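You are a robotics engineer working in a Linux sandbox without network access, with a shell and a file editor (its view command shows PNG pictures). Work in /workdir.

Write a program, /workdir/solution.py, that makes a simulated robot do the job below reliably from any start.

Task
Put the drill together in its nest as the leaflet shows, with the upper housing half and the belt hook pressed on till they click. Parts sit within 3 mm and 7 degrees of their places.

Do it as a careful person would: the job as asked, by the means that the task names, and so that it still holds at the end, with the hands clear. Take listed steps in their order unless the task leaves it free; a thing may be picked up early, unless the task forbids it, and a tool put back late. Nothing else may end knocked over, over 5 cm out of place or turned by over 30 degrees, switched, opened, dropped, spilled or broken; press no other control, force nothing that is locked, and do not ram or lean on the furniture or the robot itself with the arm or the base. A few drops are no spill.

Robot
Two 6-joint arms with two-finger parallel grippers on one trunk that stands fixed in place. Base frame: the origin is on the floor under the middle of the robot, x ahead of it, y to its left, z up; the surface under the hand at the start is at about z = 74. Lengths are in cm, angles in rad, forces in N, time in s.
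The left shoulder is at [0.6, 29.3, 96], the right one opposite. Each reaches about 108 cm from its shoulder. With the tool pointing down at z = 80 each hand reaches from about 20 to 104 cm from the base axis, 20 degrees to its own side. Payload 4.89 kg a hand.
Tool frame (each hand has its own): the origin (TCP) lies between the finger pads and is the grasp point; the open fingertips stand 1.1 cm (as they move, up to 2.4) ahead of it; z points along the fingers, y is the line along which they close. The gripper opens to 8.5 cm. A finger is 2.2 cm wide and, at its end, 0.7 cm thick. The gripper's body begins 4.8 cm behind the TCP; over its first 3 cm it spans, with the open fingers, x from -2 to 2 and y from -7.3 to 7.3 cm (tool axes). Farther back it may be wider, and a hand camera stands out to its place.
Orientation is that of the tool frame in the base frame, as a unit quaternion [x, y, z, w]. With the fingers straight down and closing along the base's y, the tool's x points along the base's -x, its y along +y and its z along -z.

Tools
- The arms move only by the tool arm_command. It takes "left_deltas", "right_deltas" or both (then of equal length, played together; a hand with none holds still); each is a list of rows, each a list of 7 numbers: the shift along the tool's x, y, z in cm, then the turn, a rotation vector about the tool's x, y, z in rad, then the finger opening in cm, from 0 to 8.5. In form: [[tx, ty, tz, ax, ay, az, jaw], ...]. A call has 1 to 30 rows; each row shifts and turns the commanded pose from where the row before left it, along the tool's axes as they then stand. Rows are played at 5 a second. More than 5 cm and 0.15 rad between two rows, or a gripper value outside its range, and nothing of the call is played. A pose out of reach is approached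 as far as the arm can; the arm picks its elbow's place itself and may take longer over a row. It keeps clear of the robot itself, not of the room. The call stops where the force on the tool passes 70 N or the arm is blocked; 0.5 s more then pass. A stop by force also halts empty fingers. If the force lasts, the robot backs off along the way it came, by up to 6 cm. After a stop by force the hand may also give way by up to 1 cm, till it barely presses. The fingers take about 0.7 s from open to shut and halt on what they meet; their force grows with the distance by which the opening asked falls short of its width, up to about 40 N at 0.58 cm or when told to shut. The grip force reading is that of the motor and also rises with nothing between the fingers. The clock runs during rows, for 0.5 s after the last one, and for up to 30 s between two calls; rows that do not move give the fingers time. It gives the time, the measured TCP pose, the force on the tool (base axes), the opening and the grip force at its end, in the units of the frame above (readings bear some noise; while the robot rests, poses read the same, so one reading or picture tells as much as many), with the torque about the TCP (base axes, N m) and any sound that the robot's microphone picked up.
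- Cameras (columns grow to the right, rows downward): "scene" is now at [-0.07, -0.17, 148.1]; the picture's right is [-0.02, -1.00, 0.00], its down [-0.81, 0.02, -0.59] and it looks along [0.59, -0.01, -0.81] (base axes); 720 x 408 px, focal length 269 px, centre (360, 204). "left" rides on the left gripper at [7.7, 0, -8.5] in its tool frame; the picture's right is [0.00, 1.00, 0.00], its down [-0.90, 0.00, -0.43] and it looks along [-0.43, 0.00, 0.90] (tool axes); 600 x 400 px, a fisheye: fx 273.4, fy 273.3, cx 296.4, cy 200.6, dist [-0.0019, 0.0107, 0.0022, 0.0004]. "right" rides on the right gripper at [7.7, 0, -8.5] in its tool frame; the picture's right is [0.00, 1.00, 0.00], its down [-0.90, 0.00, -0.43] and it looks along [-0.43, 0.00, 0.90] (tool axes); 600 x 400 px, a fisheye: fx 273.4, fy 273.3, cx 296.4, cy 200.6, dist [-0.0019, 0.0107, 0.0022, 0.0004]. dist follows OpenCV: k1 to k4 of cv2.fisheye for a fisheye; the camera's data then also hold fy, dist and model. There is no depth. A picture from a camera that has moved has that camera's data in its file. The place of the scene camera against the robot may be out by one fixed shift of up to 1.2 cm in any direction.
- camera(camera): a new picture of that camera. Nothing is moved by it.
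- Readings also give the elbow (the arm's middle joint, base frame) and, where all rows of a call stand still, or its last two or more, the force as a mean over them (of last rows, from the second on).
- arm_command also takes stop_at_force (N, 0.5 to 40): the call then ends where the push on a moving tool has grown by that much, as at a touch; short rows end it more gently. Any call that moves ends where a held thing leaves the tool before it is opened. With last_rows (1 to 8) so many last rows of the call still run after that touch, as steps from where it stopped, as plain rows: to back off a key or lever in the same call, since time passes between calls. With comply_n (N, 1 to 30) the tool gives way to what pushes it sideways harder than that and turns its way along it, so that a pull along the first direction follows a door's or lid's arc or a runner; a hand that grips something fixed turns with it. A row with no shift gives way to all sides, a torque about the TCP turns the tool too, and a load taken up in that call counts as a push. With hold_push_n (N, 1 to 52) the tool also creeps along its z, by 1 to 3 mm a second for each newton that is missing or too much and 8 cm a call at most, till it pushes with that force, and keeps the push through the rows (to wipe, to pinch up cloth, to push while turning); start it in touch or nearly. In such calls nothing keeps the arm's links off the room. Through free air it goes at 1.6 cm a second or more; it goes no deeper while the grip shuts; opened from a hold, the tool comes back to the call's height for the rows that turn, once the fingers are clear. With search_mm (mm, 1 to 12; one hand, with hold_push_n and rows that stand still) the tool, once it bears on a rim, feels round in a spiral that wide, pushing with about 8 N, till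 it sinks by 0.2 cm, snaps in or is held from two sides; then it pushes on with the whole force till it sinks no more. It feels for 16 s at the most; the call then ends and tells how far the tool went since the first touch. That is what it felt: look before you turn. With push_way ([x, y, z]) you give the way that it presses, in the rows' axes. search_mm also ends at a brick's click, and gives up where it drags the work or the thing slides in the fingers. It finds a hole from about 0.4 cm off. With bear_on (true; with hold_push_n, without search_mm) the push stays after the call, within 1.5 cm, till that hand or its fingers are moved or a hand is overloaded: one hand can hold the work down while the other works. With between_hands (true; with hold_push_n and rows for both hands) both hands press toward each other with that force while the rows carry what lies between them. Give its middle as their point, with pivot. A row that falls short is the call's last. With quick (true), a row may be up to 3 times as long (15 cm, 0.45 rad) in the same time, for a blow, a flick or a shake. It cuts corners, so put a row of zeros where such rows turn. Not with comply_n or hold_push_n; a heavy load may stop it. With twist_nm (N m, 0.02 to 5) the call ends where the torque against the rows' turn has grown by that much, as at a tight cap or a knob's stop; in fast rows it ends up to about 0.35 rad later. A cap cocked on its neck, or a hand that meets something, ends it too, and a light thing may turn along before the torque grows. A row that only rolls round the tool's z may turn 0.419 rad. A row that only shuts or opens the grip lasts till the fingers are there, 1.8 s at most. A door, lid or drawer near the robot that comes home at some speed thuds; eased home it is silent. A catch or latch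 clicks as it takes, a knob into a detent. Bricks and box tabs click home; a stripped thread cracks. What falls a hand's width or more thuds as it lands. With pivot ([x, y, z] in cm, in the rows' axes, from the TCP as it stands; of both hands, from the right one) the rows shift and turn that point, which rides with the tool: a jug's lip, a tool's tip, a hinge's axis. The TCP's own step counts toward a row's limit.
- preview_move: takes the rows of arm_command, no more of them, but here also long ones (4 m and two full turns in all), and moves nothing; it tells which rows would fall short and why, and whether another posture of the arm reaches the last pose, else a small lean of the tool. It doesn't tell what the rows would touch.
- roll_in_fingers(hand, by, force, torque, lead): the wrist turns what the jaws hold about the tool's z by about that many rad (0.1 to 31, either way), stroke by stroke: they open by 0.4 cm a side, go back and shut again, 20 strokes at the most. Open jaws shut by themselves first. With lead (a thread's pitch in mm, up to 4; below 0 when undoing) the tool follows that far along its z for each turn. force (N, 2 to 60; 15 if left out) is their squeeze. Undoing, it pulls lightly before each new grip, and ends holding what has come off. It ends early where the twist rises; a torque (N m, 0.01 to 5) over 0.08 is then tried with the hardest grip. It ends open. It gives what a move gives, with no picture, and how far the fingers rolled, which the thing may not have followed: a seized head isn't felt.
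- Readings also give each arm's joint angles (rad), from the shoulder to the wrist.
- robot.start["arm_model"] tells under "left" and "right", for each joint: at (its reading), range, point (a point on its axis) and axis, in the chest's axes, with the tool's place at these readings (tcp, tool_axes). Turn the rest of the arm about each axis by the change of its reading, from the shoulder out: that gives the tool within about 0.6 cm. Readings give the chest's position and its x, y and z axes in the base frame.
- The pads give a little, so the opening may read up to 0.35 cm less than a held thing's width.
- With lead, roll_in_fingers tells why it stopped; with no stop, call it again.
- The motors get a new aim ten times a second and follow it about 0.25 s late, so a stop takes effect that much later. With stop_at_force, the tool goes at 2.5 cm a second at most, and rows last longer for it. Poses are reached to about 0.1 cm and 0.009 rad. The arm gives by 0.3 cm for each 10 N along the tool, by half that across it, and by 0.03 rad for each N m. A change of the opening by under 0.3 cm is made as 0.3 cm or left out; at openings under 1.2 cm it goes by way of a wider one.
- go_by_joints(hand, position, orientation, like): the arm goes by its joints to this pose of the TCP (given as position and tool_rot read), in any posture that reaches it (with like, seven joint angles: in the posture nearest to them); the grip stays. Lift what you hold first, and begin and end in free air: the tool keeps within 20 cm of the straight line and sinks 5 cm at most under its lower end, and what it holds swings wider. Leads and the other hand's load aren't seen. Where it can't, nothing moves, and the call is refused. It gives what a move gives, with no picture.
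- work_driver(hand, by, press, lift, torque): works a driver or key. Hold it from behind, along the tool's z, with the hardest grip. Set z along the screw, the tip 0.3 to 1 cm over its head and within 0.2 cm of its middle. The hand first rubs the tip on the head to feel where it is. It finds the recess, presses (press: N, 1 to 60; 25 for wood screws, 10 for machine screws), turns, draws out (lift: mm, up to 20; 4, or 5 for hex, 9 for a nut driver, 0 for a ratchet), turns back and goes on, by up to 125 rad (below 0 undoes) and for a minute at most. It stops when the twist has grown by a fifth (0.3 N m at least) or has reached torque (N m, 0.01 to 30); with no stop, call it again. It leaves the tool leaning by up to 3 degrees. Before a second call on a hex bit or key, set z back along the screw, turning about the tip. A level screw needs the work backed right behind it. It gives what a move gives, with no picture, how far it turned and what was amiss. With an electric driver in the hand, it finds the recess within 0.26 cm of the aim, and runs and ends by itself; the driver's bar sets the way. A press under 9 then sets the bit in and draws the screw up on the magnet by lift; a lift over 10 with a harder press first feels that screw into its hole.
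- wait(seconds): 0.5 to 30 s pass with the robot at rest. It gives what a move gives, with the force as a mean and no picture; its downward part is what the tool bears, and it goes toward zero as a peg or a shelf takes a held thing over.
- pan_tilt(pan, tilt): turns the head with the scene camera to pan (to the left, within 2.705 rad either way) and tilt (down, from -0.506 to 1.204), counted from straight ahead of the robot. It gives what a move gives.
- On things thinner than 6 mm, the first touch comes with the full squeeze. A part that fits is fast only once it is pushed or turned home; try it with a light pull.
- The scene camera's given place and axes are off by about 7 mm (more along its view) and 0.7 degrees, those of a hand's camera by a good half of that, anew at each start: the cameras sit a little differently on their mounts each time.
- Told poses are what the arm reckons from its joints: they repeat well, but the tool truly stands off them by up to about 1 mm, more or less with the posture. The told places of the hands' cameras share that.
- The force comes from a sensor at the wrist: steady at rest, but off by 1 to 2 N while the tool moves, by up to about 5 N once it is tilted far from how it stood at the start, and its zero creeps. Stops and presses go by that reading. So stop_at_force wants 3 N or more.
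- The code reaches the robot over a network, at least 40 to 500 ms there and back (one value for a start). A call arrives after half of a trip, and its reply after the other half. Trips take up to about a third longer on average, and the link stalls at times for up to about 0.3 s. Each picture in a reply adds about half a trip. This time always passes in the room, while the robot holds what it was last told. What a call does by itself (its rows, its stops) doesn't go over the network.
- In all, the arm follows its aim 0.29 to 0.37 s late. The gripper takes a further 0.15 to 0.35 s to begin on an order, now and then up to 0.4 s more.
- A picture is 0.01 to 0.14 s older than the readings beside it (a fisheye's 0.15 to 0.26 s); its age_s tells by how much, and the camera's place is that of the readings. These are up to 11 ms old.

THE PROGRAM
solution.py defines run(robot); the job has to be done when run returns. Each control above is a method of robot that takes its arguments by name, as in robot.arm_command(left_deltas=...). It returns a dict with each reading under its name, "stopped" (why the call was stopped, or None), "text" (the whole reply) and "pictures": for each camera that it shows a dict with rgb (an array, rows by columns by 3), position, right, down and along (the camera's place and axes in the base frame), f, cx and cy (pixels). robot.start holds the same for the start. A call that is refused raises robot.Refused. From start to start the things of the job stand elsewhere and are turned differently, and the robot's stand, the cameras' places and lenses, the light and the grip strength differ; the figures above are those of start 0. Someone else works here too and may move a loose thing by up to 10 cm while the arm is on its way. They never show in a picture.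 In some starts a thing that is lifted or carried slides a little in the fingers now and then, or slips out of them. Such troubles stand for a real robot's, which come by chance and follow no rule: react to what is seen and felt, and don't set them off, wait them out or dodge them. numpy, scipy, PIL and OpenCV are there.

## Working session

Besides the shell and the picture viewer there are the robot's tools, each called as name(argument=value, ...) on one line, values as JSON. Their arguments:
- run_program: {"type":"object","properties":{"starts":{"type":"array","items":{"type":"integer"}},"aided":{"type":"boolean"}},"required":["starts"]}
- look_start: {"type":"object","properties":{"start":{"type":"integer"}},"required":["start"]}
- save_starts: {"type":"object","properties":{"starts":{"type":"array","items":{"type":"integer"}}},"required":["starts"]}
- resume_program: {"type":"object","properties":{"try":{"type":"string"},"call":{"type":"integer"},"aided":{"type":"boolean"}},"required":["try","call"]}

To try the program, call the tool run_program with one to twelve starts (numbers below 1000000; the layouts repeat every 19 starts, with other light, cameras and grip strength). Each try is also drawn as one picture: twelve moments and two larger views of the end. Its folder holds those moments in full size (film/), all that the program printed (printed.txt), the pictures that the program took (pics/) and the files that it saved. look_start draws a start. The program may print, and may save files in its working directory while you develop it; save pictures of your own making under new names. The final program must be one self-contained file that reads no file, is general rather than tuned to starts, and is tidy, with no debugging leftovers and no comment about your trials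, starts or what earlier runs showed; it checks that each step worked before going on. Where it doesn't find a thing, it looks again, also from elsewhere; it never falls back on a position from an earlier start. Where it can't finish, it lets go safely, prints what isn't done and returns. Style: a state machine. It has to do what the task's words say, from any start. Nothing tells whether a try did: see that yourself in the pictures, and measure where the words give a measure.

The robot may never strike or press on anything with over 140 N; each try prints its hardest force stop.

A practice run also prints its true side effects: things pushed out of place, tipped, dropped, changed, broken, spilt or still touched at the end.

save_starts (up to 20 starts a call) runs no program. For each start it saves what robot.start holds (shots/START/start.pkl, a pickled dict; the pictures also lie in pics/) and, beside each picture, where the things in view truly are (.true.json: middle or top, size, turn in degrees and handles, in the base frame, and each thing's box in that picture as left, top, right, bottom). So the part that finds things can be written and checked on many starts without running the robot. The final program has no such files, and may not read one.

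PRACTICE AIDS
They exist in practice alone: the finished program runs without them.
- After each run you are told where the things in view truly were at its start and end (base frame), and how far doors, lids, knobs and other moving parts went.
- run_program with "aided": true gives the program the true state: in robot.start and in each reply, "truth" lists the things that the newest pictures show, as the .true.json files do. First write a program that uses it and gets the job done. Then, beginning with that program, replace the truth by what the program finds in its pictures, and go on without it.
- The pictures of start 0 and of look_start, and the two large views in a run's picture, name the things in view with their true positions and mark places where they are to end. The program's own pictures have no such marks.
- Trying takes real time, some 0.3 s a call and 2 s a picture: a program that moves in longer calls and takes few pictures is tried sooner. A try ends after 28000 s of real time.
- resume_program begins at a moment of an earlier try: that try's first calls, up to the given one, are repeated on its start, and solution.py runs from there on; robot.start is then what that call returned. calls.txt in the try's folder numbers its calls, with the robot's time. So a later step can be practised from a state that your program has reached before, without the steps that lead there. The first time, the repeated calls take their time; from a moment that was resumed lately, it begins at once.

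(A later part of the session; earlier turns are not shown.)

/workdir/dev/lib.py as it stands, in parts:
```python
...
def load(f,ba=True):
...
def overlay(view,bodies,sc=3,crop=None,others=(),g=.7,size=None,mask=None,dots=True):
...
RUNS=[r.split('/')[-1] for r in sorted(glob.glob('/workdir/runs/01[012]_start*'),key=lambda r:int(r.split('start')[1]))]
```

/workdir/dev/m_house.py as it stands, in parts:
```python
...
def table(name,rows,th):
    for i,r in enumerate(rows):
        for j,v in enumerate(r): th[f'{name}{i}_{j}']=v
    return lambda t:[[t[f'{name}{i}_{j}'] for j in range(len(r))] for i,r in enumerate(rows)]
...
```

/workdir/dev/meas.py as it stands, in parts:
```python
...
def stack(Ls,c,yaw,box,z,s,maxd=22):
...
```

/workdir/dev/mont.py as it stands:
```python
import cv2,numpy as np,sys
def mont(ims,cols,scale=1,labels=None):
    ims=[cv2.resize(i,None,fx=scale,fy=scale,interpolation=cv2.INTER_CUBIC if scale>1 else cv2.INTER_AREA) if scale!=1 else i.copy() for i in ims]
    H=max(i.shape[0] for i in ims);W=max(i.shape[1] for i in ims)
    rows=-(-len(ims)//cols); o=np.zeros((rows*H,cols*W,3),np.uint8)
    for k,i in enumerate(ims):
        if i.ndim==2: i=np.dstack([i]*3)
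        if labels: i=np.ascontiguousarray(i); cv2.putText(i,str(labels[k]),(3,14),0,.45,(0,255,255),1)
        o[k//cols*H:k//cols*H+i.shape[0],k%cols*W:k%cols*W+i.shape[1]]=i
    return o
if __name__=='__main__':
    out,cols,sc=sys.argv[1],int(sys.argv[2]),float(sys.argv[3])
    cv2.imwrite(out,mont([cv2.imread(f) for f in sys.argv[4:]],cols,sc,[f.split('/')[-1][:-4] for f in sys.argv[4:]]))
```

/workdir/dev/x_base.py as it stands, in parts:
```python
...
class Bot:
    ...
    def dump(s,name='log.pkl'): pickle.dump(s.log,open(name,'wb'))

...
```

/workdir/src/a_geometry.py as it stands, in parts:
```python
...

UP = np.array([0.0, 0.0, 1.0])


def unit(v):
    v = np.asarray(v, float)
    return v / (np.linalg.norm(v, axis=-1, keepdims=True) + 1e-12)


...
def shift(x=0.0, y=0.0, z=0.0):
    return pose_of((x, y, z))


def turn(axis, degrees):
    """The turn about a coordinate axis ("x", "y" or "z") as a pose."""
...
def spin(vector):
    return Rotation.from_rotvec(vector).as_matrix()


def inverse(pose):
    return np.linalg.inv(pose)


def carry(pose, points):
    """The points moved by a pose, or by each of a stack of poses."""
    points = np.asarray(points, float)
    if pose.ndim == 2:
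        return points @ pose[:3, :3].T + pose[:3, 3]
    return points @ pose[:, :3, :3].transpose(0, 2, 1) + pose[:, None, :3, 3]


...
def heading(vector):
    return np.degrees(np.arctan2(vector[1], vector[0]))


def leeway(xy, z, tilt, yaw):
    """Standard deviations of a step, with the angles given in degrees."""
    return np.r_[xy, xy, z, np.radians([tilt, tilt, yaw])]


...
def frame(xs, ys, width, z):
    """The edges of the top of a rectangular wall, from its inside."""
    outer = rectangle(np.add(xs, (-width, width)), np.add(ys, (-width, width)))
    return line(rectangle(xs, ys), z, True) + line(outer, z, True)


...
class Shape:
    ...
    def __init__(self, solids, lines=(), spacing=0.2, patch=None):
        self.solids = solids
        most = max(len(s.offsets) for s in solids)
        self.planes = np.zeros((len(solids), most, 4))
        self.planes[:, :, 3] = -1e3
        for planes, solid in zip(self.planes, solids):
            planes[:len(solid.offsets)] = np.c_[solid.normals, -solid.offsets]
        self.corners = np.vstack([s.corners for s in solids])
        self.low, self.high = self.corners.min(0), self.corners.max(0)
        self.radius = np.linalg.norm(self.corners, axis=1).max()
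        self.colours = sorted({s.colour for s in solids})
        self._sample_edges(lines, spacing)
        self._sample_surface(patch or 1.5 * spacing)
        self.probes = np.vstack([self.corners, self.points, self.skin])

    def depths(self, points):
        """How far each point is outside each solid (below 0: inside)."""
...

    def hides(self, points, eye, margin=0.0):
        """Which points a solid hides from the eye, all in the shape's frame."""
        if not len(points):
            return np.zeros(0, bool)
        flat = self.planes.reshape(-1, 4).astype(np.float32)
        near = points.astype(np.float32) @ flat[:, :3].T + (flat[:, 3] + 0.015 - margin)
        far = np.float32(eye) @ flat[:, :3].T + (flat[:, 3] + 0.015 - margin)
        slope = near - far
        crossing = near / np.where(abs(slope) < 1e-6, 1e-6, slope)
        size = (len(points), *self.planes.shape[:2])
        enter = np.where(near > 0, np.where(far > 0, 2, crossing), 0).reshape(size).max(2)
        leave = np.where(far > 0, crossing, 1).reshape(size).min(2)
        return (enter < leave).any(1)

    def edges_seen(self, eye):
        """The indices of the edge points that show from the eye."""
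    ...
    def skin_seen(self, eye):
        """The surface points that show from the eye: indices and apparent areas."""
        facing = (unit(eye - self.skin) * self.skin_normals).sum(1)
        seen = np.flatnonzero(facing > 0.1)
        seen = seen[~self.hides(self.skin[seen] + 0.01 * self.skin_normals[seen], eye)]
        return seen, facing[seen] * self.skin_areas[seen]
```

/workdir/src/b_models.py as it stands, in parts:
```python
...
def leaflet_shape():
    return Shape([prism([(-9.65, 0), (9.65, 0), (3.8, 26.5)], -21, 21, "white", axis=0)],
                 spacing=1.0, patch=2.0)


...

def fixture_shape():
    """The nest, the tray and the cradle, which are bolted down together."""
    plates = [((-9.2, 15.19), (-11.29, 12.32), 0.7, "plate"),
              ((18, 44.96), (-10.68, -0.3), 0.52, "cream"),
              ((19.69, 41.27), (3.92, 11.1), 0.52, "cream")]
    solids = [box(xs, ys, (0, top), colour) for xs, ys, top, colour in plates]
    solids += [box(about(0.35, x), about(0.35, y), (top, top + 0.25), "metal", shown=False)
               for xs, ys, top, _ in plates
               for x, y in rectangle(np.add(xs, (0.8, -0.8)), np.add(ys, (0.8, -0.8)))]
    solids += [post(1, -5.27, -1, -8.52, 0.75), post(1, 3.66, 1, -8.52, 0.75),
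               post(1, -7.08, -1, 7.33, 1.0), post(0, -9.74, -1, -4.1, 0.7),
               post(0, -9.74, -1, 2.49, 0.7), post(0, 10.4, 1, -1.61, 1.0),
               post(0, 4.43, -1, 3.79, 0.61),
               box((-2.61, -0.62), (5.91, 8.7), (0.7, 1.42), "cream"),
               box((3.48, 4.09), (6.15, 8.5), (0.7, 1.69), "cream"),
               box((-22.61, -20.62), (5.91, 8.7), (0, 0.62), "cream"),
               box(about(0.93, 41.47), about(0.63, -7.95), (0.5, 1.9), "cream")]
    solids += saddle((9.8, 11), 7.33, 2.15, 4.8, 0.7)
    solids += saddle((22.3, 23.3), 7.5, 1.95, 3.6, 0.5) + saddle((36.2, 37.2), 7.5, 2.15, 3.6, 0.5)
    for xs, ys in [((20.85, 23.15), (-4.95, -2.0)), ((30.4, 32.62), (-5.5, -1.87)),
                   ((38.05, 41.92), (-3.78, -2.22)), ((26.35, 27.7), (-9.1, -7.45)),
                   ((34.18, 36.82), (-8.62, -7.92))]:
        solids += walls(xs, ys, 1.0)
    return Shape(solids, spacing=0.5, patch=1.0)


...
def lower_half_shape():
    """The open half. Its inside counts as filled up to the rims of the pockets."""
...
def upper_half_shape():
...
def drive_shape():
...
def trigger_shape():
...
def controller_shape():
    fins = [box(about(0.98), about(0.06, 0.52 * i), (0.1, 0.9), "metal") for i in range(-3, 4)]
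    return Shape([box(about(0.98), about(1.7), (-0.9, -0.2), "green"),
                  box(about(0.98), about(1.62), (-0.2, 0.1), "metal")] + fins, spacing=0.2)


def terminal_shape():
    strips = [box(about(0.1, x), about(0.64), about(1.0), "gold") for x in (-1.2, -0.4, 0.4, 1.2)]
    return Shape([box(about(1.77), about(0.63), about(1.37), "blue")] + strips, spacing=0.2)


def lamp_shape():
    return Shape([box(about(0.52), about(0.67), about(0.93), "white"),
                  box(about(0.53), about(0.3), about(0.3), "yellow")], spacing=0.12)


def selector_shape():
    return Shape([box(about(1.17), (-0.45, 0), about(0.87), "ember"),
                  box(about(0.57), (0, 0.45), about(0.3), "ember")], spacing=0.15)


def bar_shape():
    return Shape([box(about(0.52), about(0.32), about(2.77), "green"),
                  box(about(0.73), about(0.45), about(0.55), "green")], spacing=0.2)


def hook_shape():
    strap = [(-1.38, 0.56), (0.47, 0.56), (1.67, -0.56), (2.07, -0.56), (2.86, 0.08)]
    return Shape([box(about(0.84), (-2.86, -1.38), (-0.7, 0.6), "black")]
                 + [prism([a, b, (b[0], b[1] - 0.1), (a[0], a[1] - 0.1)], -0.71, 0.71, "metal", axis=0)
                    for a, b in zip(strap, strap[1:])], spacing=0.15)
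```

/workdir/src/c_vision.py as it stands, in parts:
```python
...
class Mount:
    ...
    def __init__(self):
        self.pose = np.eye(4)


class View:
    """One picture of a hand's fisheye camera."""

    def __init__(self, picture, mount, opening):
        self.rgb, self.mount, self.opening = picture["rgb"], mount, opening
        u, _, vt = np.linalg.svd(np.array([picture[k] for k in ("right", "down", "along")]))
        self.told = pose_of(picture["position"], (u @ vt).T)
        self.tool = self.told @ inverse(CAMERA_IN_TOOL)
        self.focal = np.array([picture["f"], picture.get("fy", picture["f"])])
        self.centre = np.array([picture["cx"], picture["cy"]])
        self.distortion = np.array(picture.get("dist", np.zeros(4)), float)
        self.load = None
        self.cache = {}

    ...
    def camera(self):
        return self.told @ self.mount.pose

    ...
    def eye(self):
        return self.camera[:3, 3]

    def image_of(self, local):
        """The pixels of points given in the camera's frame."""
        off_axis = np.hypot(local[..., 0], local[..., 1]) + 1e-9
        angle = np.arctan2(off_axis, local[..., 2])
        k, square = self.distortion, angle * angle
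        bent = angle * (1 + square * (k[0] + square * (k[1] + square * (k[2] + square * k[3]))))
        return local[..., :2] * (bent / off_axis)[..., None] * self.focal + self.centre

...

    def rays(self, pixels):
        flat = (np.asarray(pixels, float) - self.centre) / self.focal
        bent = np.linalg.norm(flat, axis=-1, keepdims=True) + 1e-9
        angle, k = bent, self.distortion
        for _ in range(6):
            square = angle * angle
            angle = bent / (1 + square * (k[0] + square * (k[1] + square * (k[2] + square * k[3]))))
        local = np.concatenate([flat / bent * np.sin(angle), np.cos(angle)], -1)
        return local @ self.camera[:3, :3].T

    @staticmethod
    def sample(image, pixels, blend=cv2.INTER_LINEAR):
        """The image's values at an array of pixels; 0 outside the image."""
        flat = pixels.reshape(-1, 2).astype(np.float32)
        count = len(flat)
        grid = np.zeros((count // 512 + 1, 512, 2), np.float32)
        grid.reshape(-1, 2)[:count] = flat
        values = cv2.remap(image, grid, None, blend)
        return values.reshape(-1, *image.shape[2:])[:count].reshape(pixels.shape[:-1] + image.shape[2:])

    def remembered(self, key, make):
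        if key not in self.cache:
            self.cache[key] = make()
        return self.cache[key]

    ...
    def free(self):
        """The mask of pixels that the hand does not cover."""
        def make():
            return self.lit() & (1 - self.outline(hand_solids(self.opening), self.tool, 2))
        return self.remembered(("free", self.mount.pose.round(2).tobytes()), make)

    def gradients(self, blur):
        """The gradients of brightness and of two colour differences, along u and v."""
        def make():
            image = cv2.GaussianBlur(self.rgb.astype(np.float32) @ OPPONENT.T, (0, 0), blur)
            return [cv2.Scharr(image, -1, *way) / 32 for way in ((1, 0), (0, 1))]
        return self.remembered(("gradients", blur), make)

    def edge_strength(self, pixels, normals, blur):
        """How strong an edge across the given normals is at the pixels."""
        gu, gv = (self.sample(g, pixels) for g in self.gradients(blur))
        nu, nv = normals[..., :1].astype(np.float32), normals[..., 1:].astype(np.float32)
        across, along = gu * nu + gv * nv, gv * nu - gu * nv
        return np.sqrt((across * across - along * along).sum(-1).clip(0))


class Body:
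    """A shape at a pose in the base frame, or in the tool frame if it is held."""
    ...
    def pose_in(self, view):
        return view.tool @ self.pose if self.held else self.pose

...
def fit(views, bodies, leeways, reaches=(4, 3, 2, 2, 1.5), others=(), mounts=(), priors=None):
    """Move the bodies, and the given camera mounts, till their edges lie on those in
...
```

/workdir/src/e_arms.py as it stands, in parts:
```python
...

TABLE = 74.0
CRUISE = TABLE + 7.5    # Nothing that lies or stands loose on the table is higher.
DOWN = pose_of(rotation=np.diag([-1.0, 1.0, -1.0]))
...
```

View /workdir/v/a.png

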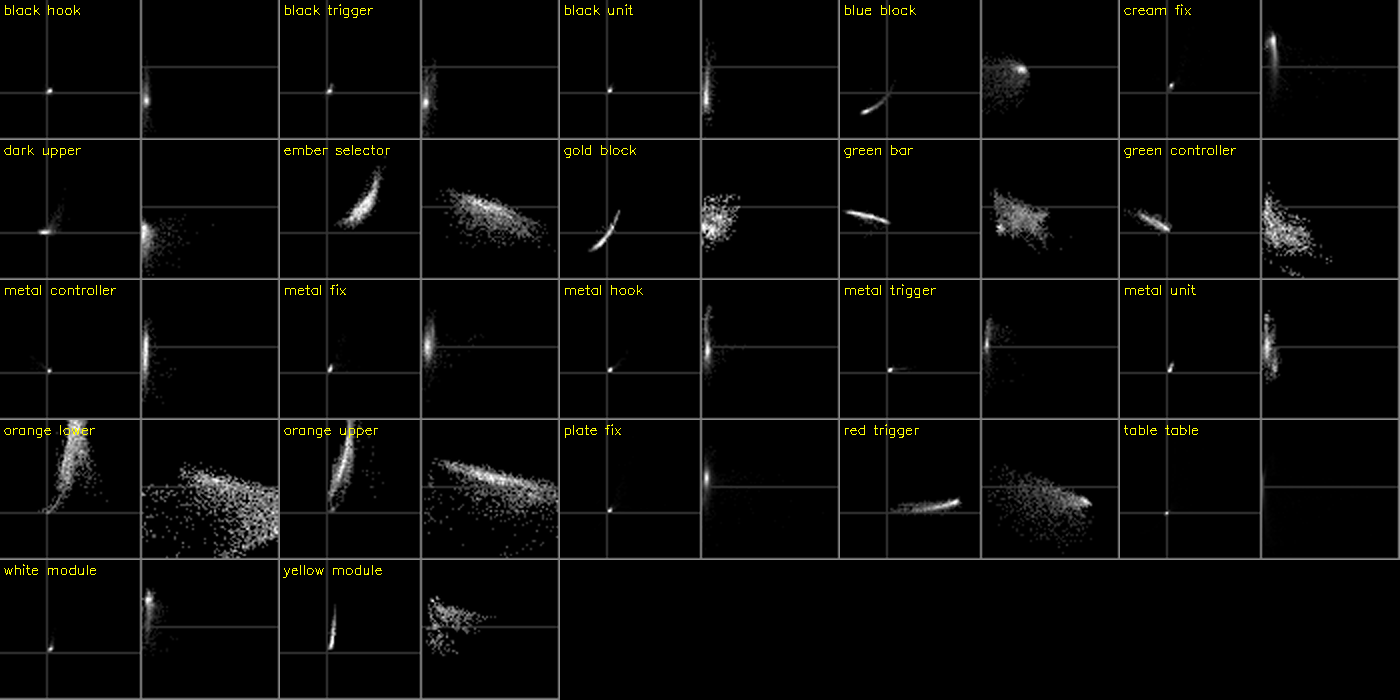

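```bash
cd /workdir
python - <<'E'
s=open('src/a_geometry.py').read()
s=s.replace('''        self.probes = np.vstack([self.corners, self.points, self.skin])
''','''        self.probes = np.vstack([self.corners, self.points, self.skin])
        self._trace_faces()
''')
s=s.replace('''        self.solids = solids
        most''','''        self.solids, self.spacing = solids, spacing
        most''')
s=s.replace('''        self.radius = np.linalg.norm(self.corners, axis=1).max()
''','''        self.middle = (self.low + self.high) / 2
        self.radius = np.linalg.norm(self.corners, axis=1).max()
''')
s=s.replace('''    def hides(self, points, eye, margin=0.0):''','''    def _trace_faces(self):
        outlines, self.face_planes, self.face_colours = [], [], []
        for solid in self.solids:
            for face, normal, offset in zip(solid.faces, solid.normals, solid.offsets):
                outlines.append(np.vstack([
                    np.linspace(a, b, int(np.linalg.norm(b - a) / 1.5) + 1, endpoint=False)
                    for a, b in zip(face, np.roll(face, -1, 0))]))
                self.face_planes.append(np.r_[normal, -offset])
                self.face_colours.append(solid.colour)
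        self.face_points, self.face_planes = np.vstack(outlines), np.array(self.face_planes)
        self.face_starts = np.cumsum([0] + [len(o) for o in outlines])

    def hides(self, points, eye, margin=0.0):''')
s+='''
    def marks(self, eye, count=None):
        """Rows of point, weight and colour for what shows from the eye: the surface
        points, the edge points, and points a little further along those edges."""
        skin, areas = self.skin_seen(eye)
        edges = self.edges_seen(eye)
        lengths = self.spacing * np.linalg.norm(
            np.cross(self.tangents[edges], unit(eye - self.points[edges])), axis=1)
        if count:
            (skin, areas), (edges, lengths) = (
                (index[np.searchsorted(np.cumsum(weights), (np.arange(count) + 0.5) / count * weights.sum())],
                 np.full(count, weights.sum() / count)) if len(index) else (np.zeros(count, int), np.zeros(count))
                for index, weights in ((skin, areas), (edges, lengths)))
        return [np.float32(rows) for rows in (
            np.c_[self.skin[skin], areas, self.skin_colours[skin]], np.c_[self.points[edges], lengths],
            self.points[edges] + 0.05 * self.tangents[edges])]

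    @functools.lru_cache(maxsize=None)
    def marks_towards(self, direction):
        count = 48 if self.radius < 5 else 128
        return self.marks(self.middle + unit(direction) * (15 + 1.5 * self.radius), count)
'''
s=s.replace("UP = np.array([0.0, 0.0, 1.0])\n","UP = np.array([0.0, 0.0, 1.0])\nTABLE = 74.0\n")
open('src/a_geometry.py','w').write(s)
s=open('src/e_arms.py').read().replace("TABLE = 74.0\n","");open('src/e_arms.py','w').write(s)
s=open('src/b_models.py').read()
s=s.replace('''-21, 21, "white", axis=0)''','''-21, 21, "paper", axis=0)''')
open('src/b_models.py','w').write(s)
E
cat > src/d_search.py <<'E'
# ----------------------------------------------------------------------------
# Searching the pictures for things.
# ----------------------------------------------------------------------------

WORK_AREA = ((28.0, 102.0), (-76.0, 70.0))

# Colours relative to the mat on the table, as logarithms: brightness and its spread,
# red over green, green over blue, and the spreads of saturation and of hue.
COLOURS = {
    "table": (-0.05, 0.2, 0.0, 0.0, 0.018, 0.018),
    "plate": (0.12, 0.23, 0.06, 0.06, 0.022, 0.022),
    "cream": (0.42, 0.27, 0.1, 0.16, 0.04, 0.02),
    "paper": (0.55, 0.25, 0.08, 0.11, 0.05, 0.03),
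    "white": (0.52, 0.24, 0.08, 0.09, 0.035, 0.022),
    "metal": (-0.08, 0.38, 0.07, 0.06, 0.03, 0.024),
    "black": (-0.85, 0.24, 0.06, 0.05, 0.03, 0.028),
    "dark": (-0.72, 0.22, -0.01, 0.03, 0.07, 0.07),
    "yellow": (0.17, 0.3, 0.13, 0.38, 0.17, 0.04),
    "gold": (-0.4, 0.3, -0.05, -0.1, 0.3, 0.12),
    "blue": (-0.15, 0.24, -0.36, -0.35, 0.16, 0.06),
    "green": (-0.48, 0.35, -0.36, 0.3, 0.22, 0.11),
    "ember": (-0.15, 0.26, 0.8, 0.58, 0.28, 0.1),
    "red": (-0.35, 0.26, 1.12, 0.16, 0.33, 0.07),
    "orange": (-0.25, 0.45, 0.49, 1.35, 0.55, 0.13),
}


def likelihood(tints, colour):
    """The logarithm of how likely each pixel's tint is for a colour."""
    light, light_spread, a, b, along, across = COLOURS[colour]
    u, v = map(float, unit((a + 1e-6, b)))
    da, db = tints[1] - a, tints[2] - b
    square = (((tints[0] - light) / light_spread) ** 2 + ((da * u + db * v) / along) ** 2
              + ((db * u - da * v) / across) ** 2)
    return -5 * np.log1p(square / 7) - float(np.log(light_spread * along * across))


def grown(image, pixels):
    return cv2.dilate(image, np.ones((2 * pixels + 1,) * 2, np.uint8))


class Backdrop:
    """What a view would show if only the known bodies were there."""

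    def __init__(self, view, bodies):
        self.view = view
        faces, planes, colours = self.draw(bodies)
        rays = view.local_rays() @ np.float32(view.camera[:3, :3].T)
        planes = np.float32(np.c_[planes[:, :3], planes[:, :3] @ view.eye + planes[:, 3]])[faces]
        slopes = np.minimum(np.einsum("ijk,ijk->ij", planes[..., :3], rays), -1e-3)
        self.ranges = -planes[..., 3] / slopes * view.free()
        names, labels = np.unique(colours, return_inverse=True)
        masks = {name: np.uint8(labels == i)[faces] for i, name in enumerate(names)}
        mat = (masks["table"] & view.free()) > 0
        for axis, (low, high) in enumerate(WORK_AREA):
            mat &= abs(view.eye[axis] + self.ranges * rays[..., axis] - (low + high) / 2) < (high - low) / 2 - 5
        logs = np.log(cv2.GaussianBlur(np.float32(view.rgb), (0, 0), 0.6) + 10)
        logs -= np.median(logs[mat if mat.sum() > 500 else view.free() > 0][::7], axis=0)
        self.tints = logs.mean(2), logs[..., 0] - logs[..., 1], logs[..., 1] - logs[..., 2]
        self.expected = np.full(faces.shape, -3, np.float32)
        for name, mask in masks.items():
            mask = grown(mask, 2) > 0
            self.expected[mask] = np.maximum(self.expected[mask], likelihood([t[mask] for t in self.tints], name))
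        self.plain = np.float32(view.free() & (1 - grown(masks.get("paper", faces * np.uint8(0)), 6)))
        self.seams = np.float32(grown(faces, 2) != cv2.erode(faces, np.ones((5, 5), np.uint8)))

    def draw(self, bodies):
        """The image of face numbers, with each face's plane and colour."""
        view, found = self.view, []
        for body in bodies:
            shape, pose = body.shape, body.pose_in(view)
            points = carry(pose, shape.face_points)
            pixels = np.int32(view.pixels(points).clip(-2000, 2000) * 8)
            planes = shape.face_planes @ inverse(pose)
            for i in np.flatnonzero(planes @ np.r_[view.eye, 1] > 0):
                span = slice(*shape.face_starts[i:i + 2])
                found.append((points[span, 2].max() + 0.1 * planes[i, 2], pixels[span], planes[i],
                              shape.face_colours[i]))
        found.sort(key=lambda face: face[0])
        faces = np.zeros(view.rgb.shape[:2], np.uint16)
        for number, face in enumerate(found, 1):
            cv2.fillPoly(faces, [face[1]], number, shift=3)
        return faces, np.array([np.r_[UP, -TABLE]] + [f[2] for f in found]), ["table"] + [f[3] for f in found]

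    def hints(self, colour, window=np.s_[:, :]):
        """From -1 to 1: how much better a colour explains each pixel than the backdrop."""
        odds = likelihood([t[window] for t in self.tints], colour)
        hints = np.where(odds < -3, -1, np.tanh((odds - self.expected[window]) / 3))
        return np.float32(hints) * self.plain[window]

    def edges(self, window=np.s_[:, :]):
        """The edges as two fields, the cosine and sine of twice their direction."""
        weights = self.plain[window] * (1 - 0.6 * self.seams[window])
        return [field[window] * weights for field in self.view.edge_fields()]


class Evidence:
    """The signs of a shape around a place in one view."""

    def __init__(self, backdrop, shape, place, reach):
        self.view, self.shape = backdrop.view, shape
        distance = np.linalg.norm(place - self.view.eye)
        self.scale = self.view.focal[0] / distance
        half = 1.3 * self.scale * reach + 4
        size = np.array(self.view.rgb.shape[1::-1])
        middle = self.view.pixels(place)
        self.low = np.int32(middle - half).clip(0, size - 8)
        high = np.int32(middle + half).clip(self.low + 8, size)
        window = np.s_[self.low[1]:high[1], self.low[0]:high[0]]
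        self.maps = backdrop.edges(window) + [backdrop.hints(c, window) for c in shape.colours]
        self.ranges = np.pad(backdrop.ranges[window][1:-1, 1:-1], 1)
        self.blurred = functools.lru_cache(maxsize=2)(self.blur)

    def blur(self, blur):
        """The maps, blurred by a length in space; edges keep their height."""
        sigma = max(blur * self.scale, 0.6)
        maps = np.array([cv2.GaussianBlur(m, (0, 0), sigma) for m in self.maps])
        maps[:2] *= np.hypot(sigma, 0.9) / 0.9
        maps[:2] /= np.maximum(np.hypot(*maps[:2]), 1)
        return maps.reshape(len(maps), -1)

    def measure(self, poses, marks, blur):
        """For each pose: the colour signs and the area in sight, and the edge signs
        and the length of edge in sight."""
        local = np.float32(inverse(self.view.camera) @ poses)
        maps, looked_up = self.blurred(blur), []
        for rows in marks:
            points = carry(local, rows[..., :3])
            pixels = self.view.image_of(points)
            cells = np.int32(pixels + 0.5 - self.low).clip(0, np.array(self.ranges.shape[::-1]) - 1)
            cells = cells[..., 1] * self.ranges.shape[1] + cells[..., 0]
            distances = np.sqrt(np.einsum("...k,...k", points, points))
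            looked_up.append((pixels, cells, distances < self.ranges.ravel()[cells] + 0.3 + 2 * blur))
        (_, skin, skin_shown), (starts, edge, edge_shown), (ends, _, _) = looked_up
        areas, lengths = marks[0][..., 3] * skin_shown, marks[1][..., 3] * edge_shown
        du, dv = np.moveaxis(ends - starts, -1, 0)
        along = (maps[0][edge] * (dv * dv - du * du) - maps[1][edge] * 2 * du * dv) / (du * du + dv * dv + 1e-9)
        colour = maps[2 + np.int32(marks[0][..., 4]), skin]
        return np.array([(colour * areas).sum(1), areas.sum(1), (along * lengths).sum(1), lengths.sum(1)])

    def roughly(self, poses, blur):
        sights = np.einsum("nji,nj->ni", poses[:, :3, :3], self.view.eye - poses[:, :3, 3]) - self.shape.middle
        keys, which = np.unique(np.int8(np.round(4 * unit(sights))), axis=0, return_inverse=True)
        marks = zip(*(self.shape.marks_towards(tuple(key)) for key in keys))
        return self.measure(poses, [np.array(rows)[which.ravel()] for rows in marks], blur)

    def exactly(self, pose):
        marks = self.shape.marks(carry(inverse(pose), self.view.eye))
        return self.measure(pose[None], [rows[None] for rows in marks], 0.0)[:, 0]


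class Match:
    """How well a pose of a shape agrees with the evidence."""

    def __init__(self, pose, evidence):
        self.pose = pose
        weights = unit([e.scale for e in evidence]) ** 2
        sums = weights @ np.array([e.exactly(pose) for e in evidence])
        self.merit = merit(evidence[0].shape, sums)
        self.colour, self.edges = sums[::2] / (sums[1::2] + 0.1)
        self.area = sums[1]


def merit(shape, sums):
    colour, _, edges, length = sums
    return colour + (0.15 + 0.04 * shape.radius) * (edges - 0.25 * length)


def nudged_all(poses, steps):
    moved = poses.copy()
    moved[:, :3, 3] += steps[:, :3]
    moved[:, :3, :3] = spin(steps[:, 3:]) @ poses[:, :3, :3]
    return moved


def best_distinct(shape, poses, merits, count, distance):
    """The best poses that differ from each other."""
    corners = carry(poses, shape.middle + (shape.high - shape.low) / 2 * np.array([[1, 1, 1], [1, -1, -1], [-1, 1, -1]]))
    left, chosen = np.argsort(-merits), []
    while len(left) and len(chosen) < count:
        chosen.append(left[0])
        left = left[np.linalg.norm(corners[left] - corners[left[0]], axis=2).max(1) > distance]
    return poses[chosen]


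def coarseness(shape):
    return 0.17 + 0.03 * np.linalg.norm(shape.high - shape.low)


def locate(shape, guesses, backdrops, others, freedom):
    """The best match of a shape near the guessed poses. freedom tells how far its
    height and lean may be from the guesses."""
    middles = carry(guesses, shape.middle[None])[:, 0]
    place = middles.mean(0)
    reach = np.linalg.norm(shape.high - shape.low) / 2 + np.linalg.norm(middles - place, axis=1).max()
    evidence = [Evidence(b, shape, place, reach + 0.5) for b in backdrops]
    weights = unit([e.scale for e in evidence]) ** 2

    def merits(poses, blur):
        return np.concatenate([
            sum(w * merit(shape, e.roughly(poses[i:i + 1500], blur)) for w, e in zip(weights, evidence))
            for i in range(0, len(poses), 1500)])

    random = np.random.default_rng(0)
    blur, poses = coarseness(shape), guesses
    for count in (16, 8, 4):
        poses = best_distinct(shape, poses, merits(poses, blur), count, 2.5 * blur)
        spread = np.minimum(freedom, 1.2 * blur * np.repeat([1, 1.5 / reach], 3))
        for _ in range(3):
            steps = random.normal(size=(len(poses), 36, 6)) * spread
            tried = merits(nudged_all(np.repeat(poses, 36, 0), steps.reshape(-1, 6)), blur)
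            best = np.argsort(-tried.reshape(-1, 36), axis=1)[:, :5, None]
            poses = nudged_all(poses, np.take_along_axis(steps, best, 1).mean(1))
        blur /= 2
    matches = []
    for pose in best_distinct(shape, poses, merits(poses, blur), 3, 4 * blur):
        body = Body(shape, pose)
        first = np.clip(3 * blur * max(e.scale for e in evidence), 3, 12)
        fit([b.view for b in backdrops], [body], [np.minimum(freedom, leeway(4 * blur, 4 * blur, 6, 6))],
            np.geomspace(first, 1.5, 6), others)
        matches.append(Match(body.pose, evidence))
    return max(matches, key=lambda match: match.merit)


def likely_places(shape, backdrops, height, count):
    """Where on the table the colours and edges of a shape gather, the likeliest first."""
    size = np.sort(shape.high - shape.low)[1:].prod() ** 0.5
    cell = 0.25 + size / 30
    grid = np.stack(np.meshgrid(*(np.arange(*span, cell) for span in WORK_AREA), [TABLE + height],
                                indexing="ij"), -1)[:, :, 0]
    total, weight = 0.0, 1e-6
    for backdrop in backdrops:
        view = backdrop.view
        signs = np.max([backdrop.hints(c) for c in shape.colours], axis=0).clip(0)
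        signs += 0.5 * np.hypot(*backdrop.edges()) * (1 - backdrop.seams)
        pixels, distances = view.pixels(grid), np.linalg.norm(grid - view.eye, axis=2)
        shown = view.sample(backdrop.ranges * backdrop.plain, pixels, cv2.INTER_NEAREST) > distances - 0.5
        total += view.sample(cv2.GaussianBlur(signs, (0, 0), 1), pixels) * shown / distances ** 3
        weight += shown / distances ** 3
    near, far = (cv2.GaussianBlur(total / weight, (0, 0), share * size / cell) for share in (0.3, 0.8))
    signs = np.float32(near - far)
    peaks = np.argwhere(signs == grown(signs, int(0.5 * size / cell) + 1))
    return [grid[i, j] for i, j in peaks[np.argsort(-signs[tuple(peaks.T)])[:count]]]
E
python - <<'E'
s=open('/workdir/src/c_vision.py').read()
s=s.replace('''        self.focal = np.array([picture["f"], picture.get("fy", picture["f"])])
        self.centre = np.array([picture["cx"], picture["cy"]])
        self.distortion = np.array(picture.get("dist", np.zeros(4)), float)
''','''        self.focal = np.float32([picture["f"], picture.get("fy", picture["f"])])
        self.centre = np.float32([picture["cx"], picture["cy"]])
        self.distortion = np.float32(picture.get("dist", np.zeros(4)))
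''')
a=s.index("    def rays(self, pixels):"); b=s.index("    @staticmethod\n    def sample")
s=s[:a]+'''    def local_rays(self):
        """The direction of each pixel in the camera's frame."""
        if self.mount.rays is None:
            flat = (np.indices(self.rgb.shape[1::-1]).T - self.centre) / self.focal
            bent = np.linalg.norm(flat, axis=-1, keepdims=True) + 1e-9
            angle, k = bent, self.distortion
            for _ in range(6):
                square = angle * angle
                angle = bent / (1 + square * (k[0] + square * (k[1] + square * (k[2] + square * k[3]))))
            self.mount.rays = np.float32(np.concatenate([flat / bent * np.sin(angle), np.cos(angle)], -1))
        return self.mount.rays

'''+s[b:]
s=s.replace('''        self.pose = np.eye(4)


class View''','''        self.pose = np.eye(4)
        self.rays = None


class View''')
s=s.replace('''    def edge_strength(self''','''    def edge_fields(self):
        """The cosine and sine of twice the gradient's direction, fading off the edges."""
        def make():
            gu, gv = self.gradients(0.7)
            cos, sin = (gu * gu - gv * gv).sum(2), 2 * (gu * gv).sum(2)
            ridge = cv2.dilate(np.hypot(cos, sin), np.ones((3, 3), np.uint8)) + 16
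            return cos / ridge, sin / ridge
        return self.remembered("edges", make)

    def edge_strength(self''')
open('/workdir/src/c_vision.py','w').write(s)
s=open('/workdir/src/a_geometry.py').read()
s=s.replace('''    points = np.asarray(points, float)
    if pose.ndim == 2''','''    points = np.asarray(points)
    if pose.ndim == 2''')
open('/workdir/src/a_geometry.py','w').write(s)
E
cat > dev/t3.py <<'E'
from lib import *
import time
FX=fixture_shape(); V=load(RUNS[13]); v=[v for v in V if v.tag=='survey'][0]; t=V[-1].truth['leaflet']; LF=Body(leaflet_shape(),shift(*t['centre'][:2],74)@turn('z',t['yaw']))
t0=time.time(); b=Backdrop(v,[Body(FX,v.F),LF]); print(time.time()-t0); t0=time.time(); b=Backdrop(v,[Body(FX,v.F),LF]); print(time.time()-t0)
ims=[v.rgb[...,::-1],np.uint8(np.hypot(*b.edges())*255)]+[np.uint8(127+127*b.hints(c)) for c in('white','metal','black','green')]
cv2.imwrite('v/a.png',mont(ims,3,1,['','edges','white','metal','black','green']))
E
python dev/t3.py
```

```text
0.03905916213989258
0.02122330665588379
```

View /workdir/v/a.png

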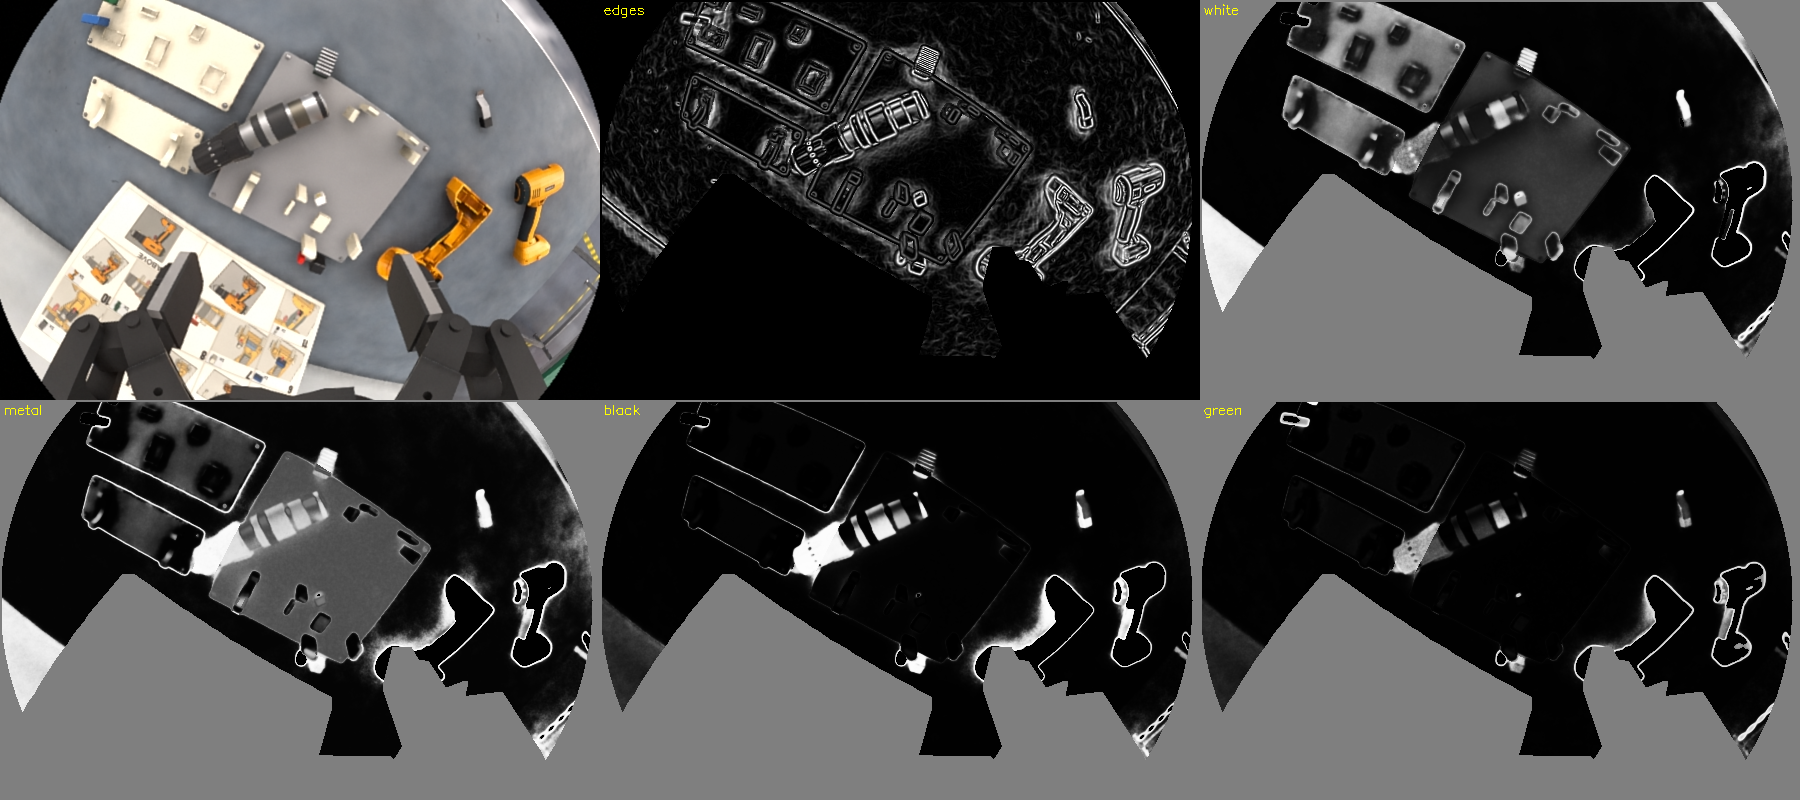

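```bash
cd /workdir; python - <<'E'
s=open('src/d_search.py').read()
s=s.replace('''        self.expected = np.full(faces.shape, -3, np.float32)
        for name, mask in masks.items():
            mask = grown(mask, 2) > 0
            self.expected[mask] = np.maximum(self.expected[mask], likelihood([t[mask] for t in self.tints], name))
''','''        self.expected = np.full(faces.shape, -1, np.float32)
        for name in COLOURS:
            surprise = 3.0 * np.float32(1 - grown(masks[name], 2)) if name in masks else 3.0
            self.expected = np.maximum(self.expected, likelihood(self.tints, name) - surprise)
''')
s=s.replace('''        hints = np.where(odds < -3, -1, np.tanh((odds - self.expected[window]) / 3))
        return np.float32(hints) * self.plain[window]''','''        return np.tanh((odds - self.expected[window]) / 2.5) * self.plain[window]''')
open('src/d_search.py','w').write(s)
E
cat > src/f_parts.py <<'E'
# ----------------------------------------------------------------------------
# The parts, and what is known of the table.
# ----------------------------------------------------------------------------

SAME = np.eye(4)


class Part(Body):
    """A part of the drill. Its frame is that of the housing once it is put in.
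    rests: the ways in which it can lie; twins: turns that leave it looking the same."""

    def __init__(self, name, shape, goal, rests=(), twins=()):
        super().__init__(shape, SAME, name=name)
        self.goal = shift(*goal)
        self.rests = [SAME, *rests]
        self.twins = [SAME, *(turn(axis, 180) for axis in twins)]
        self.found = False


def drill_parts():
    """The parts in the order of the leaflet."""
    sides = [turn("x", 90), turn("y", 90)]
    return [
        Part("lower housing half", lower_half_shape(), (0, 0, 0)),
        Part("drive unit", drive_shape(), (5.58, 6.87, 0)),
        Part("speed trigger", trigger_shape(), (0.445, 1.64, 0),
             [turn("x", 90), turn("x", -90), turn("x", 180), turn("y", -90)]),
        Part("motor controller", controller_shape(), (-1.635, -2.76, 0), sides + [turn("x", 180)], "z"),
        Part("terminal block", terminal_shape(), (-0.575, -8.755, 0), sides, "xyz"),
        Part("lamp module", lamp_shape(), (2.915, -8.45, 0), sides, "xyz"),
        Part("gear selector", selector_shape(), (1.845, 9.86, 0), sides + [turn("x", -127)], "y"),
        Part("reversing bar", bar_shape(), (-0.385, 3.93, 0), sides, "xyz"),
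        Part("upper housing half", upper_half_shape(), (0, 0, 0)),
        Part("belt hook", hook_shape(), (0.105, -6.78, 4.7),
             [turn("y", 90), turn("y", -90), turn("x", 180)])]


def lying(shape, rest, floor):
    """The pose of a shape that lies on a floor with its middle over the origin."""
    pose = rest @ shift(*-shape.middle)
    return shift(z=floor - carry(pose, shape.corners)[:, 2].min()) @ pose


def guesses_near(shape, rests, place, floor, spread, yaws=(-180, 180)):
    """Poses on a grid around a place, in each rest and turned every way."""
    step = 1.5 * coarseness(shape)
    offsets = step * np.arange(-np.ceil(spread / step), np.ceil(spread / step) + 1)
    turns = np.arange(*yaws, np.degrees(2 * step / np.linalg.norm(shape.high - shape.low)))
    poses = np.array([turn("z", a) @ lying(shape, rest, floor) for rest in rests for a in turns])
    places = np.array([shift(place[0] + x, place[1] + y) for x in offsets for y in offsets
                       if np.hypot(x, y) < spread + step / 2])
    return (places[:, None] @ poses).reshape(-1, 4, 4)


class Scene:
    """The fixtures, the leaflet and the parts, as far as they have been seen."""

    def __init__(self):
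        self.fixture = Part("nest", fixture_shape(), (0, 0, 0))
        self.leaflet = Part("leaflet", leaflet_shape(), (0, 0, 0))
        self.parts = drill_parts()

    def bodies(self, *but):
        return [b for b in (self.fixture, self.leaflet, *self.parts) if b.found and b not in but]

    def floor_at(self, place):
        """The height of the table or the plate under a place."""
        if self.fixture.found:
            local = carry(inverse(self.fixture.pose), place)
            for xs, ys, top, _ in PLATES:
                if xs[0] < local[0] < xs[1] and ys[0] < local[1] < ys[1]:
                    return TABLE + top
        return TABLE

    @staticmethod
    def showing(backdrops, place, count):
        """The backdrops of the views that show a place best."""
        points = place + np.vstack([np.eye(3), -np.eye(3)[:2]])

        def worth(backdrop):
            view = backdrop.view
            distances = np.linalg.norm(points - view.eye, axis=1)
            ranges = view.sample(backdrop.ranges * backdrop.plain, view.pixels(points), cv2.INTER_NEAREST)
            return ((ranges > distances - 0.5) / distances).mean()
        return [b for b in sorted(backdrops, key=worth, reverse=True)[:count] if worth(b) > 0]

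    def search(self, part, views, count=4):
        """Matches of a part anywhere in the views, the best first."""
        others = self.bodies(part)
        backdrops = [Backdrop(view, others) for view in views]
        size = part.shape.high - part.shape.low
        matches = []
        for place in likely_places(part.shape, backdrops, min(size.min() / 2, 2) + 0.6, count):
            guesses = guesses_near(part.shape, part.rests, place, self.floor_at(place), 0.4 + 0.17 * size.max())
            best = self.showing(backdrops, place, 3)
            if best:
                matches.append(locate(part.shape, guesses, best, others, leeway(9, 0.5, 10, 90)))
        return sorted(matches, key=lambda match: -match.merit)
E
python - <<'E'
s=open('/workdir/src/b_models.py').read()
s=s.replace('''def fixture_shape():
    """The nest, the tray and the cradle, which are bolted down together."""
    plates = [((-9.2, 15.19), (-11.29, 12.32), 0.7, "plate"),
              ((18, 44.96), (-10.68, -0.3), 0.52, "cream"),
              ((19.69, 41.27), (3.92, 11.1), 0.52, "cream")]
''','''PLATES = [((-9.2, 15.19), (-11.29, 12.32), 0.7, "plate"),
          ((18, 44.96), (-10.68, -0.3), 0.52, "cream"),
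          ((19.69, 41.27), (3.92, 11.1), 0.52, "cream")]


def fixture_shape():
    """The nest, the tray and the cradle, which are bolted down together."""
''').replace("in plates","in PLATES")
open('/workdir/src/b_models.py','w').write(s)
E
cat >> dev/lib.py <<'E'
def err(p,pose,t):
    c=carry(pose,p.shape.middle); d=c-t['centre']
    best=None
    for tw in p.twins:
        R=(pose@tw)[:3,:3]; tilt=np.degrees(np.arccos(np.clip(R[2,2],-1,1))); yaw=(heading(R[:,0])-t['yaw']+180)%360-180
        if 'drive' in p.name: tilt=t['tilt']
        if abs(R[2,0])>.9: yaw=0
        e=abs(tilt-t['tilt'])+abs(yaw)
        if best is None or e<best[0]: best=(e,tilt-t['tilt'],yaw)
    return d,best[1],best[2]
E
cat > dev/tfind.py <<'E'
from lib import *
import time
S=Scene(); out={}
sel=[RUNS[int(i)] for i in sys.argv[2].split(',')] if len(sys.argv)>2 else RUNS[int(sys.argv[1])::2]
for r in sel:
    t0=time.time(); V=load(r); vs=[v for v in V if v.tag in('survey','start')]; T=vs[-1].truth
    for p in S.parts: p.found=False
    S.fixture.pose=V[0].F; S.fixture.found=True
    t=V[-1].truth['leaflet']; S.leaflet.pose=shift(*t['centre'][:2],74)@turn('z',t['yaw']); S.leaflet.found=True
    s=r.split('start')[1]+': '
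    for i in (0,8,1,4,6,2,7,3,9,5):
        p=S.parts[i]; M=S.search(p,vs,2 if p.shape.radius>5 else 4); m=M[0]; p.pose=m.pose; p.found=True
        d,ti,ya=err(p,m.pose,T.get(p.name) or V[-1].truth[p.name]); bad=np.linalg.norm(d)>.35 or abs(ti)>8 or abs(ya)>8
        out[r,p.name]=(m.pose,m.merit,m.colour,m.edges,M[1].merit,M[1].colour,M[1].edges,np.linalg.norm(d),ti,ya)
        if bad: s+=f'{p.name} d={d.round(1)} t={ti:.0f} y={ya:.0f} m={m.merit:.1f}/{M[1].merit:.1f}; '
    print(s,round(time.time()-t0),flush=True)
pickle.dump(out,open(f'v/find{sys.argv[1]}.pkl','wb'))
E
export OMP_NUM_THREADS=1 OPENBLAS_NUM_THREADS=1; (python dev/tfind.py 0 > v/c0.txt 2>&1 &  python dev/tfind.py 1 > v/c1.txt 2>&1; wait); cat v/c0.txt v/c1.txt
```

```text
0: terminal block d=[ 0.1 -0.   0. ] t=72 y=0 m=6.9/-3.3; gear selector d=[0.  0.1 0.2] t=95 y=29 m=2.8/0.1; reversing bar d=[-0.   0.1 -0.2] t=2 y=-9 m=1.2/0.0;  15
2: reversing bar d=[-0.   0.  -0.1] t=2 y=8 m=1.3/-1.1;  12
4: drive unit d=[ 0.2 -0.2 -0.3] t=0 y=1 m=41.2/1.1; reversing bar d=[ 0.  -0.1  0. ] t=8 y=-9 m=1.8/-1.8; motor controller d=[ 5.4 15.5 -2.1] t=10 y=-19 m=1.8/0.8; lamp module d=[ 0.1  0.  -0.2] t=8 y=5 m=1.8/0.0;  13
6: gear selector d=[-0.1  0.  -0.2] t=16 y=-2 m=2.6/0.0; motor controller d=[-0.2 -0.2 -0.2] t=-7 y=-1 m=5.2/1.7;  12
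8: lamp module d=[-59.9  36.6  -0.1] t=84 y=44 m=2.2/2.0;  11
10: drive unit d=[-0.2 -0.  -0.3] t=0 y=-0 m=47.7/7.8; terminal block d=[-0.1 -0.1  0. ] t=73 y=0 m=6.6/0.0; gear selector d=[ 0.5 -0.1 -0.2] t=153 y=1 m=3.4/0.6; reversing bar d=[ 0.  -0.2 -0.7] t=4 y=-4 m=1.5/0.0; motor controller d=[ 5.3 25.  -1.6] t=25 y=7 m=2.3/0.9;  13
12: gear selector d=[ 0.1 -0.1 -0.2] t=-13 y=8 m=3.4/-0.0; reversing bar d=[-0.  -0.1 -0.3] t=2 y=-11 m=1.5/-0.3; motor controller d=[30.2 76.4 -1.5] t=22 y=-41 m=3.5/1.8;  13
14: motor controller d=[-0.2  0.1 -0.1] t=-9 y=1 m=5.0/2.7; lamp module d=[-0.1 80.  -2.2] t=87 y=0 m=0.0/0.0;  13
16: gear selector d=[-0.1  0.3 -0. ] t=157 y=-1 m=3.3/0.4; motor controller d=[-0.   0.  -0.1] t=13 y=3 m=5.3/2.9;  13
18: motor controller d=[ 0.1 -0.  -0.1] t=10 y=1 m=5.3/1.3; lamp module d=[25.  15.9 -0.5] t=90 y=-51 m=2.2/1.7;  13
1: gear selector d=[ 0.   0.1 -0.2] t=-10 y=-2 m=4.4/0.0; motor controller d=[-35.4  25.8  -1.1] t=9 y=6 m=4.3/4.0;  13
3: drive unit d=[ 0.1 -0.2 -0.4] t=0 y=2 m=18.7/4.8; lamp module d=[ 0.1 -0.1 -0. ] t=13 y=-4 m=1.1/0.6;  12
5: motor controller d=[-13.5 -72.1   0.3] t=76 y=-24 m=1.9/1.4;  12
7: motor controller d=[-39.   49.3  -0.3] t=28 y=22 m=4.9/1.6; lamp module d=[-33.5   9.8  -0.8] t=81 y=53 m=1.5/1.4;  12
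9: gear selector d=[-0.   0.2  0.2] t=-54 y=-0 m=3.5/0.2; reversing bar d=[ 0.  -0.1 -0.5] t=2 y=-1 m=1.4/-1.8;  12
11: motor controller d=[-35.7  20.5  -1.2] t=25 y=0 m=3.6/3.3; lamp module d=[-23.   58.3  -0.2] t=84 y=-30 m=2.2/2.0;  12
13:  13
15: lamp module d=[10.1 34.4 -2.7] t=86 y=0 m=0.0/0.0;  13
17: drive unit d=[ 0.2  0.3 -0.1] t=0 y=0 m=49.3/8.3; terminal block d=[ 0.2 -0.2 -0. ] t=10 y=1 m=4.8/0.0; gear selector d=[0.1 0.1 0.1] t=11 y=-1 m=4.4/-0.9; reversing bar d=[0.  0.1 0.2] t=3 y=-15 m=1.3/0.4;  14
```

```bash
cd /workdir; cat > dev/t3.py <<'E'
from lib import *
S=Scene(); O={**pickle.load(open('v/find0.pkl','rb')),**pickle.load(open('v/find1.pkl','rb'))}; ims=[];lab=[]
for k,i in eval(sys.argv[1]):
    r=RUNS[k]; V=load(r); vs=[v for v in V if v.tag in('survey','start')]; T=vs[-1].truth
    S.fixture.pose=V[0].F; S.fixture.found=True
    t=V[-1].truth['leaflet']; S.leaflet.pose=shift(*t['centre'][:2],74)@turn('z',t['yaw']); S.leaflet.found=True
    for p in S.parts: p.pose=O[r,p.name][0]; p.found=p not in (S.parts[5],S.parts[3])
    p=S.parts[i]; t=T.get(p.name) or V[-1].truth[p.name]; B=[Backdrop(v,S.bodies(p)) for v in vs]
    c=np.array(t['centre']); best=S.showing(B,c,3)
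    m=locate(p.shape,guesses_near(p.shape,p.rests,c,S.floor_at(c),.5),best,S.bodies(p),leeway(9,.5,10,90))
    pl=likely_places(p.shape,B,1.3,30); rank=[j for j,q in enumerate(pl) if np.linalg.norm((q-c)[:2])<1.5]
    print(k,p.name,'true',np.round([m.merit,m.colour,m.edges,m.area],2),'rank',rank,'false',np.round(O[r,p.name][1:4],2),p.position)
    for b in best[:2]: ims.append(overlay(b.view,[Body(p.shape,m.pose)],crop=(c,3.5),size=190)); lab.append(f'{k} true')
    for b in (S.showing(B,p.position,2)+best*2)[:2]: ims.append(overlay(b.view,[p],crop=(p.position,3.5),size=190)); lab.append('false')
cv2.imwrite('v/a.png',mont(ims,8,1,lab))
E
python dev/t3.py "[(k,3) for k in (4,10,12,1,5,7)]+[(k,5) for k in (8,14,18,7,11,15)]"
```

```text
4 motor controller true [-2.12 -0.16  0.19  8.08] rank [10] false [1.8 0.5 0.2] [85.744 10.642 73.617]
10 motor controller true [-0.52 -0.11  0.28  7.9 ] rank [6] false [2.34 0.62 0.04] [81.859 19.417 74.136]
12 motor controller true [1.48 0.05 0.33 8.44] rank [18] false [3.49 0.58 0.18] [102.011  71.097  74.207]
1 motor controller true [3.92 0.47 0.26 7.89] rank [0] false [4.28 0.72 0.18] [33.638 14.245 74.376]
5 motor controller true [0.54 0.05 0.26 8.24] rank [19] false [1.88 0.61 0.04] [ 74.158 -77.023  75.998]
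7 motor controller true [2.03 0.15 0.31 8.46] rank [24] false [4.93 0.64 0.28] [29.841 56.239 75.39 ]
8 lamp module true [1.99 0.49 0.5  2.75] rank [0] false [2.23 0.76 0.4 ] [35.447 18.827 74.811]
14 lamp module true [1.15 0.51 0.3  1.96] rank [5] false [0. 0. 0.] [58.289 48.439 73.311]
18 lamp module true [1.7  0.54 0.45 2.29] rank [0] false [2.15 0.69 0.23] [71.98  16.702 74.357]
7 lamp module true [1.37 0.38 0.4  2.57] rank [1] false [1.5  0.71 0.56] [30.596 17.745 74.893]
11 lamp module true [2.04 0.61 0.48 2.41] rank [0] false [2.21 0.75 0.27] [35.114 50.283 74.72 ]
15 lamp module true [1.02 0.3  0.33 2.66] rank [6] false [0.01 0.08 0.13] [75.521 32.14  73.021]
```

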